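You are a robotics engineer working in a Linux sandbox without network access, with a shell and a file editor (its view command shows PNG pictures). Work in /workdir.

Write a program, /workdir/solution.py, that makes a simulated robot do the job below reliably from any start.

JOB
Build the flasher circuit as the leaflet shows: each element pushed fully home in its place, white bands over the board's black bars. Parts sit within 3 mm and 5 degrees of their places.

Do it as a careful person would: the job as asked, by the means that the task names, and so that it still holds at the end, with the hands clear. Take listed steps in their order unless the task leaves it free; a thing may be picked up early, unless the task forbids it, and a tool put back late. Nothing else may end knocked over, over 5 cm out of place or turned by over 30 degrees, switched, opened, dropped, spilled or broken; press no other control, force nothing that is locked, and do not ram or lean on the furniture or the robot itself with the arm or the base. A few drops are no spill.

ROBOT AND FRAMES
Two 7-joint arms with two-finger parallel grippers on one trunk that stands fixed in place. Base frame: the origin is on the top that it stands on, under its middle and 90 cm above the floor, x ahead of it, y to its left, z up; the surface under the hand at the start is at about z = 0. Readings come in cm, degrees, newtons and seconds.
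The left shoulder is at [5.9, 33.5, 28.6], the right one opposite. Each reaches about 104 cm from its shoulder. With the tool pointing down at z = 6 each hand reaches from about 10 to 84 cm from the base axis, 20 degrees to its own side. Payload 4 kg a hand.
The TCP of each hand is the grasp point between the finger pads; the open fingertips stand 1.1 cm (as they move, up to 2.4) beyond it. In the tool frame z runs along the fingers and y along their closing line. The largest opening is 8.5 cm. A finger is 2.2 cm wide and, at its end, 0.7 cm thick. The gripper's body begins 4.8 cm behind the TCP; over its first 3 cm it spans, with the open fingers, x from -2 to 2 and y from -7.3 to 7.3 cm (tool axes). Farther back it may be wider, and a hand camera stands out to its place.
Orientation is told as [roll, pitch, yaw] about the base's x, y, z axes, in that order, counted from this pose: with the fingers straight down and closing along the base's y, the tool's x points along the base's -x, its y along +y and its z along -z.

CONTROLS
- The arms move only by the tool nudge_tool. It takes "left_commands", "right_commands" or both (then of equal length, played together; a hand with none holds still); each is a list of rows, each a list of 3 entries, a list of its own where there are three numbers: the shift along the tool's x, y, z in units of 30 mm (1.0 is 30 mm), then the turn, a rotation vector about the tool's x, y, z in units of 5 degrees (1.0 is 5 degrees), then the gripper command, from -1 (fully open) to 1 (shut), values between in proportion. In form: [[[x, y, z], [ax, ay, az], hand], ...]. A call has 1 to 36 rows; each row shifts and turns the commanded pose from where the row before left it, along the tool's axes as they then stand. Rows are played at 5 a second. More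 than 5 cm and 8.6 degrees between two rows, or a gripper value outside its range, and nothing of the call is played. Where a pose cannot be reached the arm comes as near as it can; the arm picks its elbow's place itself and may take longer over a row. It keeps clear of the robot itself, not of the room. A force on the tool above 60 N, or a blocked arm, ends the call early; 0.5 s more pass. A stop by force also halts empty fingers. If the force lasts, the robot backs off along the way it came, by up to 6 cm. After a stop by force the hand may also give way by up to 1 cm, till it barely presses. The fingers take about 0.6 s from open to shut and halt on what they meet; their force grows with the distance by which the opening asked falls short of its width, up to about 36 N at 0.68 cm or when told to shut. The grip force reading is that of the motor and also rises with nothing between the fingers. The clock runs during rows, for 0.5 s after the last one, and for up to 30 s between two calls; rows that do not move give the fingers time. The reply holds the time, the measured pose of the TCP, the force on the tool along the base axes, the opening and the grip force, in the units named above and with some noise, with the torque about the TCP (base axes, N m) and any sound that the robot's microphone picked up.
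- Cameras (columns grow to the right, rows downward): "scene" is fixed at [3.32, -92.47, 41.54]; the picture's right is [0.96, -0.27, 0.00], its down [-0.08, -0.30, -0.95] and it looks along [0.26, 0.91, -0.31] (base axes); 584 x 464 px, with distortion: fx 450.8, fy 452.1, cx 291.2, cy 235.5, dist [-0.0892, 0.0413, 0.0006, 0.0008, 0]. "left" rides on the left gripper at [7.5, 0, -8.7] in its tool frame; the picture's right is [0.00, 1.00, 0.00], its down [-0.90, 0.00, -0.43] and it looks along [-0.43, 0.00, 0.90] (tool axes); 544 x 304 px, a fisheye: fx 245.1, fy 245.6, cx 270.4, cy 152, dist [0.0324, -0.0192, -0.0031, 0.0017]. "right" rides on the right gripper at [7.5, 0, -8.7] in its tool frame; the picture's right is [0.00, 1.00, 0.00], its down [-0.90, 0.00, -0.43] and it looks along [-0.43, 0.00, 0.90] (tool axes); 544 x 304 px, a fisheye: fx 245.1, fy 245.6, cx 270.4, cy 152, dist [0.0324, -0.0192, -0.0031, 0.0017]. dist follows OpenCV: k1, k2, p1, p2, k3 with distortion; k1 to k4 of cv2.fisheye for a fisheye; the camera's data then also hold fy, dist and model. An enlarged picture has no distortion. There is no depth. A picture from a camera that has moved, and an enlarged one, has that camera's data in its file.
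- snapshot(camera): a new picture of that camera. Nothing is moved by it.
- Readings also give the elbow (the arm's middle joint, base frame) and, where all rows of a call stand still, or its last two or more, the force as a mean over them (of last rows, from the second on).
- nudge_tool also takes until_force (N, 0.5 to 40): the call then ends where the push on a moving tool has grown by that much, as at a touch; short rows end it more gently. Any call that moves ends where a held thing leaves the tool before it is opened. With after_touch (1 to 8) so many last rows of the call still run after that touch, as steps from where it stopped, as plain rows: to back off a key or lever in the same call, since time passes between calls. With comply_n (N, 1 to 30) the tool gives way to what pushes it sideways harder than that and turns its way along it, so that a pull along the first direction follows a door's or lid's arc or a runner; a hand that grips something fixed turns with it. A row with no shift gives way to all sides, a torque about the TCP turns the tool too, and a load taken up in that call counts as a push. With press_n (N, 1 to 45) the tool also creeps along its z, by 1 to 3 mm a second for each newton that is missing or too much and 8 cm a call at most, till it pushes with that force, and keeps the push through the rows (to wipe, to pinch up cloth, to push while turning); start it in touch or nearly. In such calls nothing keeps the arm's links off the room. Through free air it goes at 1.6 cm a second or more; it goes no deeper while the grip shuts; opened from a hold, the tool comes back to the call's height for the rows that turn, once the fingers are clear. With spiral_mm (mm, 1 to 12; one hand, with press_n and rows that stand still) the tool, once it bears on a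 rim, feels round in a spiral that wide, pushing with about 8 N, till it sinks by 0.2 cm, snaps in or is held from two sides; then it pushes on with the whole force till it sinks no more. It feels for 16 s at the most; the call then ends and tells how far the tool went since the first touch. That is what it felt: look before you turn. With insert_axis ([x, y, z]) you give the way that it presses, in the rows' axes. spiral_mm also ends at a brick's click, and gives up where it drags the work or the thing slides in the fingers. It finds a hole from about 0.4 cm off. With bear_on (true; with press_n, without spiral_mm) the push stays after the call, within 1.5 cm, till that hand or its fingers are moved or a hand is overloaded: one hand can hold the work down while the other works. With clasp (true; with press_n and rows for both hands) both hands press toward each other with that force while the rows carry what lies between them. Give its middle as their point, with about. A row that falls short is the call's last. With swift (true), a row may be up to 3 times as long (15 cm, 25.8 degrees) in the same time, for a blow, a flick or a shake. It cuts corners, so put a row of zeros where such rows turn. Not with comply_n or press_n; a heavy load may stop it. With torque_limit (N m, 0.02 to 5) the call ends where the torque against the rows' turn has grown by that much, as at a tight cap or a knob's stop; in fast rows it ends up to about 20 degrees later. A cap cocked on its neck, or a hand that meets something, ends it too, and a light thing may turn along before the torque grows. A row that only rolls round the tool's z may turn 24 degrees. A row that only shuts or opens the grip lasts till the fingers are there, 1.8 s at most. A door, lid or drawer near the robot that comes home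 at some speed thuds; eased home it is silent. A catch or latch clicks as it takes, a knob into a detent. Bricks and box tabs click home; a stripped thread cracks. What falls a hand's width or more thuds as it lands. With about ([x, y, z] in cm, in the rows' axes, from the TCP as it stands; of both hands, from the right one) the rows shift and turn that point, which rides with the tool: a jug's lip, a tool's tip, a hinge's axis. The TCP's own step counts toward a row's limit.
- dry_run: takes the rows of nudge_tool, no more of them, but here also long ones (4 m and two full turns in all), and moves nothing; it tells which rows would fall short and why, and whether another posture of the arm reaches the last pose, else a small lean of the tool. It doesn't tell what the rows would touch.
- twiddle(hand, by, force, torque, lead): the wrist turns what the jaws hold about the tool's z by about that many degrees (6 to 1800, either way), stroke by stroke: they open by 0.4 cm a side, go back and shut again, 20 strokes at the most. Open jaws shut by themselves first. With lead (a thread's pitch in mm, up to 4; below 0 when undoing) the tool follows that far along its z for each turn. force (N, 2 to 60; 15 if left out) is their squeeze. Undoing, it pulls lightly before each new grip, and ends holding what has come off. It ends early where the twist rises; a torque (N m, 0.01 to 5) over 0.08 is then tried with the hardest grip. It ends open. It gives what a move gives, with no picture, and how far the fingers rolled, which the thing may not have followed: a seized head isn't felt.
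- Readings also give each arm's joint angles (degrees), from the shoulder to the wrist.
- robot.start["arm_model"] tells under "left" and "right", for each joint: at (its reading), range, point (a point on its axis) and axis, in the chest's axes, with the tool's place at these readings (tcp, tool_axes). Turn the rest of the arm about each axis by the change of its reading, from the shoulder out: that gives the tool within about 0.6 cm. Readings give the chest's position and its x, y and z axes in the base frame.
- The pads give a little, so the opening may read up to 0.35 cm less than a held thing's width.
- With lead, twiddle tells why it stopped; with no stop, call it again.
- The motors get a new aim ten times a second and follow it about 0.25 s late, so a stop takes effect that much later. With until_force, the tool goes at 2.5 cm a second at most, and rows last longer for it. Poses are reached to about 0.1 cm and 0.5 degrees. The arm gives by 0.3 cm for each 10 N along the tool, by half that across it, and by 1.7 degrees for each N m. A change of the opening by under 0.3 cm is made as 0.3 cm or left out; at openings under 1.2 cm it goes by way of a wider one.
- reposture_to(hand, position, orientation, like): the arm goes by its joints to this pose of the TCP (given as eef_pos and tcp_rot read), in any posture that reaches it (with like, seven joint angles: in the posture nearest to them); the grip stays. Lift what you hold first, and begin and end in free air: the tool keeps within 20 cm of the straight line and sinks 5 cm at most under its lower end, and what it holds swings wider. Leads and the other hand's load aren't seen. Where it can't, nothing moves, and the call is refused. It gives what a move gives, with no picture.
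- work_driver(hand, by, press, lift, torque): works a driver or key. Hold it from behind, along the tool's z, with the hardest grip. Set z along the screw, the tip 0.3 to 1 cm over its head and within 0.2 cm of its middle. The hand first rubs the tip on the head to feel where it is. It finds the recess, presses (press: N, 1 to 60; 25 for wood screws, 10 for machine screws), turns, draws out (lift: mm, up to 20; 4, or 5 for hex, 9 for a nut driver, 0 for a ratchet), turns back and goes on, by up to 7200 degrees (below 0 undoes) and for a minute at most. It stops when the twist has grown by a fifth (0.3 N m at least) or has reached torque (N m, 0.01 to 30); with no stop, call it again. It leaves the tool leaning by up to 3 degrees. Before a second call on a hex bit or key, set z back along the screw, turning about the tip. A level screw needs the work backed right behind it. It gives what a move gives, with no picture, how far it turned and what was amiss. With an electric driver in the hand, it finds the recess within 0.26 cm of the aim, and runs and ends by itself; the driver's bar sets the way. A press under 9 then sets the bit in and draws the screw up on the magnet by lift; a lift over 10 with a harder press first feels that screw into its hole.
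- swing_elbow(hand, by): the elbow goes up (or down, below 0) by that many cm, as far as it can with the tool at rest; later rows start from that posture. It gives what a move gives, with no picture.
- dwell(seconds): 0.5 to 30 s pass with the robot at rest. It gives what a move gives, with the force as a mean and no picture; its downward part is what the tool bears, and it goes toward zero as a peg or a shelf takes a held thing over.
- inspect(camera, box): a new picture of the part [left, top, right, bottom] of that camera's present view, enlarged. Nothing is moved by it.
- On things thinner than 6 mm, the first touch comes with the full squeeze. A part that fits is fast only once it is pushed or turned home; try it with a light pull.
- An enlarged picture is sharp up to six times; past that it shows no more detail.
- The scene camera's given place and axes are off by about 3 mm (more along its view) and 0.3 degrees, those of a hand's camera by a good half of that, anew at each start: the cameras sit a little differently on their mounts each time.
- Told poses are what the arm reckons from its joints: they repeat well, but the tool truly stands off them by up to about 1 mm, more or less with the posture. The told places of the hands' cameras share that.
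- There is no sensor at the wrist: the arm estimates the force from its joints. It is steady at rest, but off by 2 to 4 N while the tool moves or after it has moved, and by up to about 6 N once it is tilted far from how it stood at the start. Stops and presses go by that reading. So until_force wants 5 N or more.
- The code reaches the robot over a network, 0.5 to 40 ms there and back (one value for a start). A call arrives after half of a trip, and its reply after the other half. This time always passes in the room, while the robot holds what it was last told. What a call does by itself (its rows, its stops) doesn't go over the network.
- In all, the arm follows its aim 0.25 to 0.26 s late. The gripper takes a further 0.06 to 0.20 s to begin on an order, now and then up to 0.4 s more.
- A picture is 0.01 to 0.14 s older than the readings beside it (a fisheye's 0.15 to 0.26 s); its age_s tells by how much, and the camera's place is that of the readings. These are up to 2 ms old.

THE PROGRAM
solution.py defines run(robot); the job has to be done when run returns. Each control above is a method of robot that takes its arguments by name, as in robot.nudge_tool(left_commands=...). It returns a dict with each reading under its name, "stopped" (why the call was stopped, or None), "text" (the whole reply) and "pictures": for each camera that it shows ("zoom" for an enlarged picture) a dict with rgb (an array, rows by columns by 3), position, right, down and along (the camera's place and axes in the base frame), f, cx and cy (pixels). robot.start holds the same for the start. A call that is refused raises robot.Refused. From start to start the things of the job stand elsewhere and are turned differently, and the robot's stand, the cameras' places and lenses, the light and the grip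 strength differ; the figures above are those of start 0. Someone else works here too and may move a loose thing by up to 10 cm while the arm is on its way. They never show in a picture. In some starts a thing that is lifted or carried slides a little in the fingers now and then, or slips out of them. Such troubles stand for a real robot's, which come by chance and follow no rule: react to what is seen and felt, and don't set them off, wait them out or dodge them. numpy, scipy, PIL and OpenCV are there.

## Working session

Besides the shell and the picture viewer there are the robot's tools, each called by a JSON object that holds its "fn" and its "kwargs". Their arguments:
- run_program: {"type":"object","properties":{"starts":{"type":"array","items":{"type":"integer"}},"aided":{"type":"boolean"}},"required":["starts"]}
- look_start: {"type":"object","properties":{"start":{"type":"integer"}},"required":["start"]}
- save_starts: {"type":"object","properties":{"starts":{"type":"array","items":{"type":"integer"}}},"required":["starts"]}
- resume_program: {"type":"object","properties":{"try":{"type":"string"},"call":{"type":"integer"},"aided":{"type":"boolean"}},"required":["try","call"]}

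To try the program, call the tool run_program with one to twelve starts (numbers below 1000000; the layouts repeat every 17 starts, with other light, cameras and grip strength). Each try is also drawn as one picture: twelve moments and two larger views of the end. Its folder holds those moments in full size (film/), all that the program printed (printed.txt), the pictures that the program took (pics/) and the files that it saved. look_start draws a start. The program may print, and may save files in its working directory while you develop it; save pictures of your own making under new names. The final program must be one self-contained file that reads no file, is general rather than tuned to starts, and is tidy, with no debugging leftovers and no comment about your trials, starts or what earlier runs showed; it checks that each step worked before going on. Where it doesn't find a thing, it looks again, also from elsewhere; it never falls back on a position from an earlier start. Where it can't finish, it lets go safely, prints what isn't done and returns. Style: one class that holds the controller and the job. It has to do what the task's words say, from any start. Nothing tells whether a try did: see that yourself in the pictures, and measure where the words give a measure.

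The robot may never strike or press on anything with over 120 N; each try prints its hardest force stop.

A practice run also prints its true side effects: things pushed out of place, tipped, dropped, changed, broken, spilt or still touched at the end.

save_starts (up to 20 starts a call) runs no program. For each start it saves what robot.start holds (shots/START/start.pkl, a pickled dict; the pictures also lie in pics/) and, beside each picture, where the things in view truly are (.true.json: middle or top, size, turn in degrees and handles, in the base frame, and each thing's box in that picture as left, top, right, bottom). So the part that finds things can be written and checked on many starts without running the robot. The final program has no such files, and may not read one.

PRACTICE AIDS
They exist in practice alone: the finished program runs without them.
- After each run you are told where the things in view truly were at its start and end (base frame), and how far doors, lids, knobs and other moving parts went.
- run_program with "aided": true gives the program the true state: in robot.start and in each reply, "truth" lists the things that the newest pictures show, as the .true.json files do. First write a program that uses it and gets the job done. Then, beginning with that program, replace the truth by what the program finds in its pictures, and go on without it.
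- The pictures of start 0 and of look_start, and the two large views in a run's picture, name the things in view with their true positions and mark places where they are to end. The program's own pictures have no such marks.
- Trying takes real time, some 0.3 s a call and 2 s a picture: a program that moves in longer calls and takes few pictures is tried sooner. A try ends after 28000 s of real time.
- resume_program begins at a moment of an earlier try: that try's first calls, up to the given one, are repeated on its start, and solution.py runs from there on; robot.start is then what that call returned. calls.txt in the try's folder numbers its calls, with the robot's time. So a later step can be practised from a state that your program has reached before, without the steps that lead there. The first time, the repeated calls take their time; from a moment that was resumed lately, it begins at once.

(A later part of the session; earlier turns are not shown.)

{"fn": "run_program", "kwargs": {"starts": [206,208,210,212,213,214,215,216,217,218,219,220]}}

```text
start 206: the program ran to its end; ended at 1340 s after 808 calls; force stops 0; side effects: none; picture: runs/021_start206/film.png
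truly, at the start (base frame, cm): plug-in transistor middle [44.5, 27.1, 2.0], turned 15.0 degrees; plug-in transistor middle [55.1, -36.1, 2.0], turned -82.0 degrees; plug-in capacitor middle [31.4, 27.6, 0.9], turned 21.0 degrees; plug-in capacitor middle [17.0, -15.5, 0.9], turned 61.0 degrees; yellow resistor middle [49.7, 8.4, 0.9], turned -1.0 degrees; yellow resistor middle [9.1, -15.6, 0.9], turned 20.0 degrees; blue resistor middle [13.7, 27.1, 0.9], turned -121.0 degrees; blue resistor middle [18.6, -31.6, 0.9], turned 140.0 degrees; red lamp module middle [58.2, 21.2, 0.9], turned 125.0 degrees; green lamp module middle [49.1, -5.3, 0.9], turned 103.0 degrees; bridging plug middle [17.8, -2.7, 0.9], turned -32.0 degrees; bridging plug middle [48.8, -11.4, 0.9], turned 86.0 degrees; bridging plug middle [11.0, 7.6, 0.9], turned -136.0 degrees; plug-in fuse middle [20.7, 7.5, 0.9], turned 115.0 degrees; plug-in diode middle [51.4, -27.0, 0.9], turned -45.0 degrees; plug-in switch middle [37.9, 27.7, 0.9], turned 129.0 degrees
truly, at the end (base frame, cm): plug-in transistor middle [29.7, -18.7, 3.0], turned -90.0 degrees; plug-in transistor middle [29.7, 1.5, 3.0], turned -90.0 degrees; plug-in capacitor middle [33.9, -3.6, 3.0], turned -90.0 degrees; plug-in capacitor middle [33.9, -15.6, 3.0], turned 90.0 degrees; yellow resistor middle [36.7, -19.7, 3.0], turned 0.0 degrees; yellow resistor middle [36.7, 0.5, 3.0], turned 180.0 degrees; blue resistor middle [41.1, -11.8, 3.0], turned 0.0 degrees; blue resistor middle [41.1, -7.4, 3.0], turned 180.0 degrees; red lamp module middle [41.1, 0.5, 3.3], turned 180.0 degrees; green lamp module middle [41.1, -19.7, 3.3], turned 180.0 degrees; bridging plug middle [30.5, -11.8, 2.7], turned 180.0 degrees; bridging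 plug middle [30.5, -7.4, 2.7], turned 0.0 degrees; bridging plug middle [25.9, 4.3, 2.7], turned 90.0 degrees; plug-in fuse middle [32.3, 6.7, 3.0], turned -180.0 degrees; plug-in diode middle [36.7, 6.7, 3.0], turned 0.0 degrees; plug-in switch middle [41.1, 6.7, 3.0], turned 180.0 degrees
The left hand missed the red lamp and tries again.

start 208: the program ran to its end; ended at 1285 s after 767 calls; force stops 0; side effects: none; picture: runs/021_start208/film.png
truly, at the start (base frame, cm): plug-in transistor middle [20.8, 26.3, 2.0], turned 176.0 degrees; plug-in transistor middle [59.7, -36.8, 2.0], turned -93.0 degrees; plug-in capacitor middle [35.2, 29.0, 0.9], turned -42.0 degrees; plug-in capacitor middle [18.7, -24.9, 0.9], turned -105.0 degrees; yellow resistor middle [60.3, 22.4, 0.9], turned 152.0 degrees; yellow resistor middle [31.2, -36.6, 0.9], turned 82.0 degrees; blue resistor middle [13.1, 4.9, 0.9], turned 108.0 degrees; blue resistor middle [50.1, -21.1, 0.9], turned -148.0 degrees; red lamp module middle [18.2, -11.6, 0.9], turned -74.0 degrees; green lamp module middle [5.7, -19.7, 0.9], turned -33.0 degrees; bridging plug middle [38.0, -36.6, 0.9], turned -1.0 degrees; bridging plug middle [11.3, -10.9, 0.9], turned 101.0 degrees; bridging plug middle [17.6, 12.8, 0.9], turned -17.0 degrees; plug-in fuse middle [53.1, 25.2, 0.9], turned 31.0 degrees; plug-in diode middle [21.6, -30.8, 0.9], turned -168.0 degrees; plug-in switch middle [50.3, 1.5, 0.9], turned 121.0 degrees
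truly, at the end (base frame, cm): plug-in transistor middle [29.7, 1.5, 3.0], turned -90.0 degrees; plug-in transistor middle [29.7, -18.7, 3.0], turned -90.0 degrees; plug-in capacitor middle [33.9, -3.6, 3.0], turned -90.0 degrees; plug-in capacitor middle [33.9, -15.6, 3.0], turned 90.0 degrees; yellow resistor middle [36.7, -19.7, 3.0], turned 0.0 degrees; yellow resistor middle [36.7, 0.5, 3.0], turned 0.0 degrees; blue resistor middle [41.1, -7.4, 3.0], turned 0.0 degrees; blue resistor middle [41.1, -11.8, 3.0], turned 180.0 degrees; red lamp module middle [41.1, 0.5, 3.3], turned 180.0 degrees; green lamp module middle [41.1, -19.7, 3.3], turned 180.0 degrees; bridging plug middle [30.5, -11.8, 2.7], turned 0.0 degrees; bridging plug middle [30.5, -7.4, 2.7], turned 180.0 degrees; bridging plug middle [25.9, 4.3, 2.7], turned 90.0 degrees; plug-in fuse middle [32.3, 6.7, 3.0], turned 180.0 degrees; plug-in diode middle [36.7, 6.7, 3.0], turned 0.0 degrees; plug-in switch middle [41.1, 6.7, 3.0], turned 180.0 degrees

start 210: the program ran to its end; ended at 1308 s after 783 calls; force stops 0; side effects: none; picture: runs/021_start210/film.png
truly, at the start (base frame, cm): plug-in transistor middle [45.0, 46.6, 2.0], turned -74.0 degrees; plug-in transistor middle [45.5, -12.3, 2.5], turned 0.0 degrees; plug-in capacitor middle [50.2, 14.0, 0.9], turned 6.0 degrees; plug-in capacitor middle [49.7, 4.7, 0.9], turned -116.0 degrees; yellow resistor middle [52.6, 38.7, 0.9], turned -170.0 degrees; yellow resistor middle [37.4, -16.6, 0.9], turned 93.0 degrees; blue resistor middle [16.9, 25.4, 0.9], turned -133.0 degrees; blue resistor middle [57.2, -16.4, 0.9], turned -102.0 degrees; red lamp module middle [17.7, 41.7, 0.9], turned -72.0 degrees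; green lamp module middle [12.7, -10.4, 0.9], turned 164.0 degrees; bridging plug middle [15.2, 0.0, 0.9], turned -76.0 degrees; bridging plug middle [19.6, 11.0, 0.9], turned 179.0 degrees; bridging plug middle [53.3, 44.9, 0.9], turned 80.0 degrees; plug-in fuse middle [34.5, 47.3, 0.9], turned -101.0 degrees; plug-in diode middle [12.0, 6.8, 0.9], turned -77.0 degrees; plug-in switch middle [49.4, 28.7, 0.9], turned 79.0 degrees
truly, at the end (base frame, cm): plug-in transistor middle [29.7, 21.5, 3.0], turned -90.0 degrees; plug-in transistor middle [29.7, 1.3, 3.0], turned -90.0 degrees; plug-in capacitor middle [33.9, 4.4, 3.0], turned 90.0 degrees; plug-in capacitor middle [33.9, 16.4, 3.0], turned -90.0 degrees; yellow resistor middle [36.7, 20.5, 3.0], turned 180.0 degrees; yellow resistor middle [36.7, 0.3, 3.0], turned 0.0 degrees; blue resistor middle [41.1, 8.2, 3.0], turned 0.0 degrees; blue resistor middle [41.1, 12.6, 3.0], turned 0.0 degrees; red lamp module middle [41.1, 20.5, 3.3], turned 180.0 degrees; green lamp module middle [41.1, 0.3, 3.3], turned 180.0 degrees; bridging plug middle [30.5, 8.2, 2.7], turned 0.0 degrees; bridging plug middle [30.5, 12.6, 2.7], turned 0.0 degrees; bridging plug middle [25.9, 24.3, 2.7], turned 90.0 degrees; plug-in fuse middle [32.3, 26.7, 3.0], turned 180.0 degrees; plug-in diode middle [36.7, 26.7, 3.0], turned 0.0 degrees; plug-in switch middle [41.1, 26.7, 3.0], turned 180.0 degrees

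start 212: the program ran to its end; ended at 1517 s after 898 calls; force stops 0; side effects: none; picture: runs/021_start212/film.png
truly, at the start (base frame, cm): plug-in transistor middle [39.1, 50.3, 2.0], turned 166.0 degrees; plug-in transistor middle [43.6, -17.1, 1.9], turned -14.0 degrees; plug-in capacitor middle [48.4, 11.5, 0.9], turned -7.0 degrees; plug-in capacitor middle [58.6, -19.0, 0.9], turned 142.0 degrees; yellow resistor middle [54.9, 47.2, 0.9], turned -100.0 degrees; yellow resistor middle [48.9, -0.9, 0.9], turned 92.0 degrees; blue resistor middle [53.3, 40.5, 0.9], turned -33.0 degrees; blue resistor middle [11.9, -3.2, 0.9], turned -102.0 degrees; red lamp module middle [49.1, 22.3, 0.9], turned -94.0 degrees; green lamp module middle [34.5, -16.8, 0.9], turned -97.0 degrees; bridging plug middle [14.1, 11.0, 0.9], turned -159.0 degrees; bridging plug middle [11.7, -11.2, 0.9], turned 134.0 degrees; bridging plug middle [21.7, 34.3, 0.9], turned -82.0 degrees; plug-in fuse middle [15.5, 36.8, 0.9], turned -17.0 degrees; plug-in diode middle [39.3, -7.1, 2.5], turned 0.0 degrees; plug-in switch middle [32.7, 50.0, 0.9], turned 78.0 degrees
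truly, at the end (base frame, cm): plug-in transistor middle [29.7, 21.5, 3.0], turned -90.0 degrees; plug-in transistor middle [29.7, 1.3, 3.0], turned -90.0 degrees; plug-in capacitor middle [33.9, 4.4, 3.0], turned 90.0 degrees; plug-in capacitor middle [33.9, 16.4, 3.0], turned -90.0 degrees; yellow resistor middle [36.7, 20.5, 3.0], turned 180.0 degrees; yellow resistor middle [36.7, 0.3, 3.0], turned 180.0 degrees; blue resistor middle [41.1, 12.6, 3.0], turned 180.0 degrees; blue resistor middle [41.1, 8.2, 3.0], turned 0.0 degrees; red lamp module middle [41.1, 20.5, 3.3], turned 180.0 degrees; green lamp module middle [41.1, 0.3, 3.3], turned 180.0 degrees; bridging plug middle [30.5, 8.2, 2.7], turned 0.0 degrees; bridging plug middle [25.9, 24.3, 2.7], turned -90.0 degrees; bridging plug middle [30.5, 12.6, 2.7], turned 0.0 degrees; plug-in fuse middle [32.3, 26.7, 3.0], turned 180.0 degrees; plug-in diode middle [36.7, 26.7, 3.0], turned 0.0 degrees; plug-in switch middle [41.1, 26.7, 3.0], turned 0.0 degrees
The left hand missed the yellow resistor and tries again.
The blue resistor slipped out of the right hand and is looked for.
The link slipped out of the left hand and is looked for.

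start 213: the program ran to its end; ended at 1341 s after 780 calls; force stops 0; side effects: none; picture: runs/021_start213/film.png
truly, at the start (base frame, cm): plug-in transistor middle [51.5, 12.3, 1.8], turned 89.0 degrees; plug-in transistor middle [54.4, -33.3, 2.0], turned 96.0 degrees; plug-in capacitor middle [14.3, 3.9, 0.9], turned 66.0 degrees; plug-in capacitor middle [49.6, -20.3, 0.9], turned 62.0 degrees; yellow resistor middle [40.2, 30.0, 0.9], turned 33.0 degrees; yellow resistor middle [16.2, -10.9, 0.9], turned -83.0 degrees; blue resistor middle [21.0, 7.8, 0.9], turned -63.0 degrees; blue resistor middle [41.8, -37.0, 0.9], turned -166.0 degrees; red lamp module middle [56.7, 25.3, 0.9], turned 173.0 degrees; green lamp module middle [17.9, -36.6, 0.9], turned 32.0 degrees; bridging plug middle [17.3, -27.4, 0.9], turned -61.0 degrees; bridging plug middle [15.0, -17.8, 0.9], turned -116.0 degrees; bridging plug middle [14.3, 24.1, 0.9], turned -144.0 degrees; plug-in fuse middle [18.2, -5.1, 0.9], turned -101.0 degrees; plug-in diode middle [49.1, -10.2, 0.9], turned 146.0 degrees; plug-in switch middle [27.7, 31.2, 0.9], turned 107.0 degrees
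truly, at the end (base frame, cm): plug-in transistor middle [29.7, -18.7, 3.0], turned -90.0 degrees; plug-in transistor middle [29.7, 1.5, 3.0], turned -90.0 degrees; plug-in capacitor middle [33.9, -3.6, 3.0], turned -90.0 degrees; plug-in capacitor middle [33.9, -15.6, 3.0], turned 90.0 degrees; yellow resistor middle [36.7, -19.7, 3.0], turned 0.0 degrees; yellow resistor middle [36.7, 0.5, 3.0], turned 180.0 degrees; blue resistor middle [41.1, -11.8, 3.0], turned 0.0 degrees; blue resistor middle [41.1, -7.4, 3.0], turned 0.0 degrees; red lamp module middle [41.1, 0.5, 3.3], turned 180.0 degrees; green lamp module middle [41.1, -19.7, 3.3], turned 180.0 degrees; bridging plug middle [30.5, -11.8, 2.7], turned 180.0 degrees; bridging plug middle [30.5, -7.4, 2.7], turned 180.0 degrees; bridging plug middle [25.9, 4.3, 2.7], turned 90.0 degrees; plug-in fuse middle [32.3, 6.7, 3.0], turned -180.0 degrees; plug-in diode middle [36.7, 6.7, 3.0], turned 0.0 degrees; plug-in switch middle [41.1, 6.7, 3.0], turned 0.0 degrees
The right hand missed the capacitor and tries again.

start 214: the program ran to its end; ended at 1064 s after 649 calls; force stops 0; side effects: none; picture: runs/021_start214/film.png
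truly, at the start (base frame, cm): plug-in transistor middle [12.0, 14.9, 2.0], turned 34.0 degrees; plug-in transistor middle [49.5, -26.9, 2.0], turned 84.0 degrees; plug-in capacitor middle [49.8, 37.8, 0.9], turned -101.0 degrees; yellow resistor middle [8.7, 23.5, 0.9], turned -115.0 degrees; yellow resistor middle [40.5, -17.1, 2.5], turned 0.0 degrees; blue resistor middle [42.0, 40.3, 0.9], turned -74.0 degrees; blue resistor middle [12.2, -14.5, 0.9], turned -71.0 degrees; red lamp module middle [14.2, -1.5, 0.9], turned -72.0 degrees; green lamp module middle [28.1, -22.3, 2.8], turned 0.0 degrees; bridging plug middle [21.9, -17.1, 2.2], turned 0.0 degrees; bridging plug middle [11.5, -22.6, 0.9], turned -72.0 degrees; bridging plug middle [9.9, 8.3, 0.9], turned -2.0 degrees; plug-in fuse middle [33.9, 37.6, 0.9], turned 76.0 degrees; plug-in diode middle [15.1, -8.3, 0.9], turned -95.0 degrees; plug-in switch middle [44.6, 9.9, 0.9], turned 65.0 degrees; flasher leaflet middle [58.4, 3.5, 13.3], turned -90.0 degrees
truly, at the end (base frame, cm): plug-in transistor middle [24.7, -8.7, 3.0], turned -90.0 degrees; plug-in transistor middle [24.7, 11.5, 3.0], turned -90.0 degrees; plug-in capacitor middle [28.9, -5.6, 3.0], turned 90.0 degrees; plug-in capacitor middle [28.9, 6.4, 3.0], turned -90.0 degrees; yellow resistor middle [31.7, -9.7, 3.0], turned 0.0 degrees; yellow resistor middle [31.7, 10.5, 3.0], turned 0.0 degrees; blue resistor middle [36.1, -1.8, 3.0], turned 180.0 degrees; blue resistor middle [36.1, 2.6, 3.0], turned 180.0 degrees; red lamp module middle [36.1, 10.5, 3.3], turned 180.0 degrees; green lamp module middle [36.1, -9.7, 3.3], turned 180.0 degrees; bridging plug middle [25.5, 2.6, 2.7], turned 0.0 degrees; bridging plug middle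 [25.5, -1.8, 2.7], turned 180.0 degrees; bridging plug middle [20.9, 14.3, 2.7], turned 90.0 degrees; plug-in fuse middle [27.3, 16.7, 3.0], turned 180.0 degrees; plug-in diode middle [31.7, 16.7, 3.0], turned 0.0 degrees; plug-in switch middle [36.1, 16.7, 3.0], turned 0.0 degrees

start 215: the program ran to its end; ended at 1500 s after 935 calls; force stops 0; side effects: none; picture: runs/021_start215/film.png
truly, at the start (base frame, cm): plug-in transistor middle [54.5, 34.5, 2.0], turned -61.0 degrees; plug-in transistor middle [45.5, -17.3, 2.5], turned 0.0 degrees; plug-in capacitor middle [49.8, 47.4, 0.9], turned 166.0 degrees; plug-in capacitor middle [55.2, -24.3, 0.9], turned -26.0 degrees; yellow resistor middle [21.8, 41.8, 0.9], turned 128.0 degrees; yellow resistor middle [13.8, -1.0, 0.9], turned 36.0 degrees; blue resistor middle [17.6, 15.4, 0.9], turned -116.0 degrees; blue resistor middle [35.7, -23.1, 0.9], turned 47.0 degrees; red lamp module middle [33.2, 41.0, 0.9], turned 75.0 degrees; green lamp module middle [58.9, -17.6, 0.9], turned -172.0 degrees; bridging plug middle [17.1, -9.0, 0.9], turned 10.0 degrees; bridging plug middle [48.9, -6.2, 0.9], turned -50.0 degrees; bridging plug middle [9.0, 23.8, 0.9], turned -78.0 degrees; plug-in fuse middle [49.6, 24.3, 0.9], turned -21.0 degrees; plug-in diode middle [26.4, -21.7, 0.9], turned 11.0 degrees; plug-in switch middle [45.5, 29.1, 2.5], turned 0.0 degrees
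truly, at the end (base frame, cm): plug-in transistor middle [29.7, -3.7, 3.0], turned -90.0 degrees; plug-in transistor middle [29.7, 16.5, 3.0], turned -90.0 degrees; plug-in capacitor middle [33.9, -0.6, 3.0], turned 90.0 degrees; plug-in capacitor middle [33.9, 11.4, 3.0], turned -90.0 degrees; yellow resistor middle [36.7, -4.7, 3.0], turned 0.0 degrees; yellow resistor middle [36.7, 15.5, 3.0], turned 180.0 degrees; blue resistor middle [41.1, 3.2, 3.0], turned 0.0 degrees; blue resistor middle [41.1, 7.6, 3.0], turned 180.0 degrees; red lamp module middle [41.1, 15.5, 3.3], turned 180.0 degrees; green lamp module middle [41.1, -4.7, 3.3], turned 180.0 degrees; bridging plug middle [30.5, 3.2, 2.7], turned 180.0 degrees; bridging plug middle [30.5, 7.6, 2.7], turned 0.0 degrees; bridging plug middle [25.9, 19.3, 2.7], turned 90.0 degrees; plug-in fuse middle [32.3, 21.7, 3.0], turned 180.0 degrees; plug-in diode middle [36.7, 21.7, 3.0], turned 0.0 degrees; plug-in switch middle [41.1, 21.7, 3.0], turned 0.0 degrees
The left hand missed the transistor and tries again.
The transistor slipped out of the left hand and is looked for.

start 216: the program ran to its end; ended at 1468 s after 874 calls; force stops 0; side effects: none; picture: runs/021_start216/film.png
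truly, at the start (base frame, cm): plug-in transistor middle [47.1, 42.9, 2.3], turned 48.0 degrees; plug-in transistor middle [47.8, -13.5, 2.5], turned -1.0 degrees; plug-in capacitor middle [57.6, 42.9, 0.9], turned 179.0 degrees; plug-in capacitor middle [53.2, -12.6, 0.9], turned 47.0 degrees; yellow resistor middle [26.6, 45.8, 0.9], turned -31.0 degrees; yellow resistor middle [49.6, 6.7, 0.9], turned -118.0 degrees; blue resistor middle [7.1, 19.0, 0.9], turned 92.0 degrees; blue resistor middle [18.1, 20.8, 0.9], turned 2.0 degrees; red lamp module middle [37.6, 45.6, 0.9], turned -137.0 degrees; green lamp module middle [10.1, -10.3, 0.9], turned -152.0 degrees; bridging plug middle [16.5, -7.7, 0.9], turned 101.0 degrees; bridging plug middle [41.6, -13.3, 2.2], turned -1.0 degrees; bridging plug middle [49.7, 15.5, 0.9], turned 103.0 degrees; plug-in fuse middle [15.3, 41.8, 0.9], turned -87.0 degrees; plug-in diode middle [48.9, -0.5, 0.9], turned 62.0 degrees; plug-in switch middle [31.6, 44.3, 0.9], turned 33.0 degrees
truly, at the end (base frame, cm): plug-in transistor middle [29.7, 1.3, 3.0], turned -90.0 degrees; plug-in transistor middle [29.7, 21.5, 3.0], turned -90.0 degrees; plug-in capacitor middle [33.9, 4.4, 3.0], turned 90.0 degrees; plug-in capacitor middle [33.9, 16.4, 3.0], turned -90.0 degrees; yellow resistor middle [36.7, 20.6, 3.0], turned 180.0 degrees; yellow resistor middle [36.7, 0.4, 3.0], turned 180.0 degrees; blue resistor middle [41.1, 8.2, 3.0], turned 180.0 degrees; blue resistor middle [41.1, 12.6, 3.0], turned 180.0 degrees; red lamp module middle [41.1, 20.6, 3.3], turned 180.0 degrees; green lamp module middle [41.1, 0.4, 3.3], turned 180.0 degrees; bridging plug middle [25.9, 24.3, 2.7], turned 90.0 degrees; bridging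 plug middle [30.5, 12.6, 2.7], turned 0.0 degrees; bridging plug middle [30.5, 8.2, 2.7], turned 180.0 degrees; plug-in fuse middle [32.3, 26.7, 3.0], turned 180.0 degrees; plug-in diode middle [36.7, 26.7, 3.0], turned 0.0 degrees; plug-in switch middle [41.1, 26.7, 3.0], turned 180.0 degrees
The blue resistor slipped out of the right hand and is looked for.
The blue resistor slipped out of the right hand and is looked for.

start 217: the program ran to its end; ended at 1463 s after 827 calls; force stops 0; side effects: none; picture: runs/021_start217/film.png
truly, at the start (base frame, cm): plug-in transistor middle [23.3, 32.3, 2.0], turned -56.0 degrees; plug-in transistor middle [13.6, -19.0, 1.8], turned 38.0 degrees; plug-in capacitor middle [11.8, 24.6, 0.9], turned 71.0 degrees; plug-in capacitor middle [22.9, -31.9, 0.9], turned -9.0 degrees; yellow resistor middle [7.8, 14.9, 0.9], turned -74.0 degrees; yellow resistor middle [45.4, -4.8, 0.9], turned 101.0 degrees; blue resistor middle [11.8, 2.0, 0.9], turned -13.0 degrees; blue resistor middle [47.3, -25.5, 0.9], turned -2.0 degrees; red lamp module middle [12.0, -7.7, 0.9], turned 3.0 degrees; green lamp module middle [54.5, -30.0, 0.9], turned 152.0 degrees; bridging plug middle [45.0, -13.5, 0.9], turned 101.0 degrees; bridging plug middle [31.8, -31.3, 0.9], turned 70.0 degrees; bridging plug middle [42.7, 32.9, 0.9], turned -32.0 degrees; plug-in fuse middle [14.6, 8.8, 0.9], turned 107.0 degrees; plug-in diode middle [44.2, 2.1, 0.9], turned 142.0 degrees; plug-in switch middle [44.5, 13.3, 0.9], turned -28.0 degrees
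truly, at the end (base frame, cm): plug-in transistor middle [24.7, 6.5, 3.0], turned -90.0 degrees; plug-in transistor middle [24.7, -13.7, 3.0], turned -90.0 degrees; plug-in capacitor middle [28.9, 1.4, 3.0], turned -90.0 degrees; plug-in capacitor middle [28.9, -10.6, 3.0], turned 90.0 degrees; yellow resistor middle [31.7, -14.7, 3.0], turned 0.0 degrees; yellow resistor middle [31.7, 5.5, 3.0], turned 180.0 degrees; blue resistor middle [36.1, -2.4, 3.0], turned 0.0 degrees; blue resistor middle [36.1, -6.8, 3.0], turned 180.0 degrees; red lamp module middle [36.1, 5.5, 3.3], turned 180.0 degrees; green lamp module middle [36.1, -14.7, 3.3], turned 180.0 degrees; bridging plug middle [20.9, 9.3, 2.7], turned 90.0 degrees; bridging plug middle [25.5, -6.8, 2.7], turned 180.0 degrees; bridging plug middle [25.5, -2.4, 2.7], turned 180.0 degrees; plug-in fuse middle [27.3, 11.7, 3.0], turned 0.0 degrees; plug-in diode middle [31.7, 11.7, 3.0], turned 0.0 degrees; plug-in switch middle [36.1, 11.7, 3.0], turned 0.0 degrees

start 218: the program ran to its end; ended at 1411 s after 836 calls; force stops 0; side effects: none; picture: runs/021_start218/film.png
truly, at the start (base frame, cm): plug-in transistor middle [19.6, 39.7, 2.0], turned 76.0 degrees; plug-in transistor middle [49.6, 13.8, 2.0], turned 128.0 degrees; plug-in capacitor middle [34.6, 49.9, 0.9], turned 172.0 degrees; plug-in capacitor middle [10.8, 12.0, 0.9], turned -108.0 degrees; yellow resistor middle [12.3, 23.1, 0.9], turned -124.0 degrees; yellow resistor middle [55.0, -13.2, 0.9], turned -68.0 degrees; blue resistor middle [48.8, 46.5, 0.9], turned -90.0 degrees; blue resistor middle [13.5, -9.0, 0.9], turned -160.0 degrees; red lamp module middle [48.9, 21.1, 0.9], turned -126.0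 degrees; green lamp module middle [49.2, -2.5, 0.9], turned 50.0 degrees; bridging plug middle [41.1, -17.2, 0.9], turned -155.0 degrees; bridging plug middle [37.7, -3.8, 1.4], turned 0.0 degrees; bridging plug middle [19.4, 8.0, 0.9], turned 145.0 degrees; plug-in fuse middle [18.9, 26.8, 0.9], turned 75.0 degrees; plug-in diode middle [48.4, 4.1, 0.9], turned -89.0 degrees; plug-in switch middle [48.8, 30.0, 0.9], turned 82.0 degrees
truly, at the end (base frame, cm): plug-in transistor middle [29.7, 1.3, 3.0], turned -90.0 degrees; plug-in transistor middle [29.7, 21.5, 3.0], turned -90.0 degrees; plug-in capacitor middle [33.9, 4.4, 3.0], turned 90.0 degrees; plug-in capacitor middle [33.9, 16.4, 3.0], turned -90.0 degrees; yellow resistor middle [36.7, 0.3, 3.0], turned 0.0 degrees; yellow resistor middle [36.7, 20.5, 3.0], turned 180.0 degrees; blue resistor middle [41.1, 8.2, 3.0], turned 180.0 degrees; blue resistor middle [41.1, 12.6, 3.0], turned 0.0 degrees; red lamp module middle [41.1, 20.5, 3.3], turned 180.0 degrees; green lamp module middle [41.1, 0.3, 3.3], turned 180.0 degrees; bridging plug middle [30.5, 12.6, 2.7], turned 180.0 degrees; bridging plug middle [25.9, 24.3, 2.7], turned -90.0 degrees; bridging plug middle [30.5, 8.2, 2.7], turned 0.0 degrees; plug-in fuse middle [32.3, 26.7, 3.0], turned 180.0 degrees; plug-in diode middle [36.7, 26.7, 3.0], turned 0.0 degrees; plug-in switch middle [41.1, 26.7, 3.0], turned 180.0 degrees

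start 219: the program ran to its end; ended at 1264 s after 755 calls; force stops 0; side effects: none; picture: runs/021_start219/film.png
truly, at the start (base frame, cm): plug-in transistor middle [54.5, 24.7, 2.0], turned 28.0 degrees; plug-in transistor middle [27.2, -37.1, 2.2], turned -161.0 degrees; plug-in capacitor middle [51.0, 11.6, 0.9], turned -25.0 degrees; plug-in capacitor middle [15.2, -11.6, 0.9], turned -101.0 degrees; yellow resistor middle [34.2, 24.2, 0.9], turned -101.0 degrees; yellow resistor middle [49.7, -3.9, 0.9], turned 119.0 degrees; blue resistor middle [14.6, 0.1, 0.9], turned -173.0 degrees; blue resistor middle [35.2, -36.9, 0.9], turned -21.0 degrees; red lamp module middle [28.9, 30.2, 0.9], turned 44.0 degrees; green lamp module middle [19.4, -18.6, 0.9], turned -22.0 degrees; bridging plug middle [52.5, -31.6, 0.9], turned -87.0 degrees; bridging plug middle [50.9, -23.3, 0.9], turned -88.0 degrees; bridging plug middle [20.1, 4.4, 0.9], turned 108.0 degrees; plug-in fuse middle [16.4, 12.1, 0.9], turned -40.0 degrees; plug-in diode middle [38.2, -26.9, 2.5], turned -1.0 degrees; plug-in switch middle [42.2, 27.3, 0.9], turned -113.0 degrees
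truly, at the end (base frame, cm): plug-in transistor middle [29.7, 1.5, 3.0], turned -90.0 degrees; plug-in transistor middle [29.7, -18.7, 3.0], turned -90.0 degrees; plug-in capacitor middle [33.9, -15.6, 3.0], turned 90.0 degrees; plug-in capacitor middle [33.9, -3.6, 3.0], turned -90.0 degrees; yellow resistor middle [36.7, 0.5, 3.0], turned 180.0 degrees; yellow resistor middle [36.7, -19.7, 3.0], turned 0.0 degrees; blue resistor middle [41.1, -7.4, 3.0], turned 0.0 degrees; blue resistor middle [41.1, -11.8, 3.0], turned 0.0 degrees; red lamp module middle [41.1, 0.5, 3.3], turned 180.0 degrees; green lamp module middle [41.1, -19.7, 3.3], turned 180.0 degrees; bridging plug middle [30.5, -7.4, 2.7], turned 0.0 degrees; bridging plug middle [30.5, -11.8, 2.7], turned 180.0 degrees; bridging plug middle [25.9, 4.3, 2.7], turned 90.0 degrees; plug-in fuse middle [32.3, 6.7, 3.0], turned 0.0 degrees; plug-in diode middle [36.7, 6.7, 3.0], turned 0.0 degrees; plug-in switch middle [41.1, 6.7, 3.0], turned 180.0 degrees

start 220: the program ran to its end; ended at 1310 s after 782 calls; force stops 0; side effects: none; picture: runs/021_start220/film.png
truly, at the start (base frame, cm): plug-in transistor middle [38.9, 27.2, 2.0], turned -86.0 degrees; plug-in transistor middle [49.6, -20.7, 2.0], turned -10.0 degrees; plug-in capacitor middle [51.1, 25.8, 0.9], turned -72.0 degrees; plug-in capacitor middle [20.5, -18.0, 0.9], turned 113.0 degrees; yellow resistor middle [44.7, 30.1, 0.9], turned -1.0 degrees; yellow resistor middle [16.8, -3.0, 0.9], turned -150.0 degrees; blue resistor middle [31.9, 33.6, 0.9], turned -45.0 degrees; blue resistor middle [15.1, -26.2, 0.9], turned 165.0 degrees; red lamp module middle [48.5, 6.4, 0.9], turned -129.0 degrees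; green lamp module middle [54.8, -32.0, 0.9], turned -126.0 degrees; bridging plug middle [26.9, -27.1, 2.2], turned 0.0 degrees; bridging plug middle [21.7, -33.3, 0.9], turned -169.0 degrees; bridging plug middle [14.7, 15.2, 0.9], turned 12.0 degrees; plug-in fuse middle [52.2, 16.3, 0.9], turned -105.0 degrees; plug-in diode middle [39.3, -27.1, 2.5], turned 0.0 degrees; plug-in switch middle [59.0, 20.4, 0.9], turned -172.0 degrees
truly, at the end (base frame, cm): plug-in transistor middle [29.7, -18.7, 3.0], turned -90.0 degrees; plug-in transistor middle [29.7, 1.5, 3.0], turned -90.0 degrees; plug-in capacitor middle [33.9, -3.6, 3.0], turned -90.0 degrees; plug-in capacitor middle [33.9, -15.6, 3.0], turned 90.0 degrees; yellow resistor middle [36.7, 0.5, 3.0], turned 180.0 degrees; yellow resistor middle [36.7, -19.7, 3.0], turned 0.0 degrees; blue resistor middle [41.1, -7.4, 3.0], turned 0.0 degrees; blue resistor middle [41.1, -11.8, 3.0], turned 0.0 degrees; red lamp module middle [41.1, 0.5, 3.3], turned 180.0 degrees; green lamp module middle [41.1, -19.7, 3.3], turned 180.0 degrees; bridging plug middle [30.5, -7.4, 2.7], turned 0.0 degrees; bridging plug middle [30.5, -11.8, 2.7], turned 180.0 degrees; bridging plug middle [25.9, 4.3, 2.7], turned 90.0 degrees; plug-in fuse middle [32.3, 6.7, 3.0], turned -180.0 degrees; plug-in diode middle [36.7, 6.7, 3.0], turned 0.0 degrees; plug-in switch middle [41.1, 6.7, 3.0], turned 0.0 degrees
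```

```bash
cd /workdir/runs; python3 - <<'EOF'
import glob, cv2, numpy as np
tiles=[]
for d in sorted(glob.glob('021_start*')):
    p=sorted(glob.glob(d+'/pics/*_zoom.png'), key=lambda f:int(f.split('/')[-1].split('_')[0]))
    t=np.hstack([cv2.resize(cv2.imread(f),(300,300),interpolation=cv2.INTER_AREA) for f in (p[-5],p[-2])])
    cv2.putText(t,d[9:],(4,20),0,0.7,(0,255,255),2); tiles.append(t)
cv2.imwrite('/tmp/end_views2.png',np.vstack([np.hstack(tiles[i:i+3]) for i in range(0,12,3)]))
EOF
```

```text
(no output)
```

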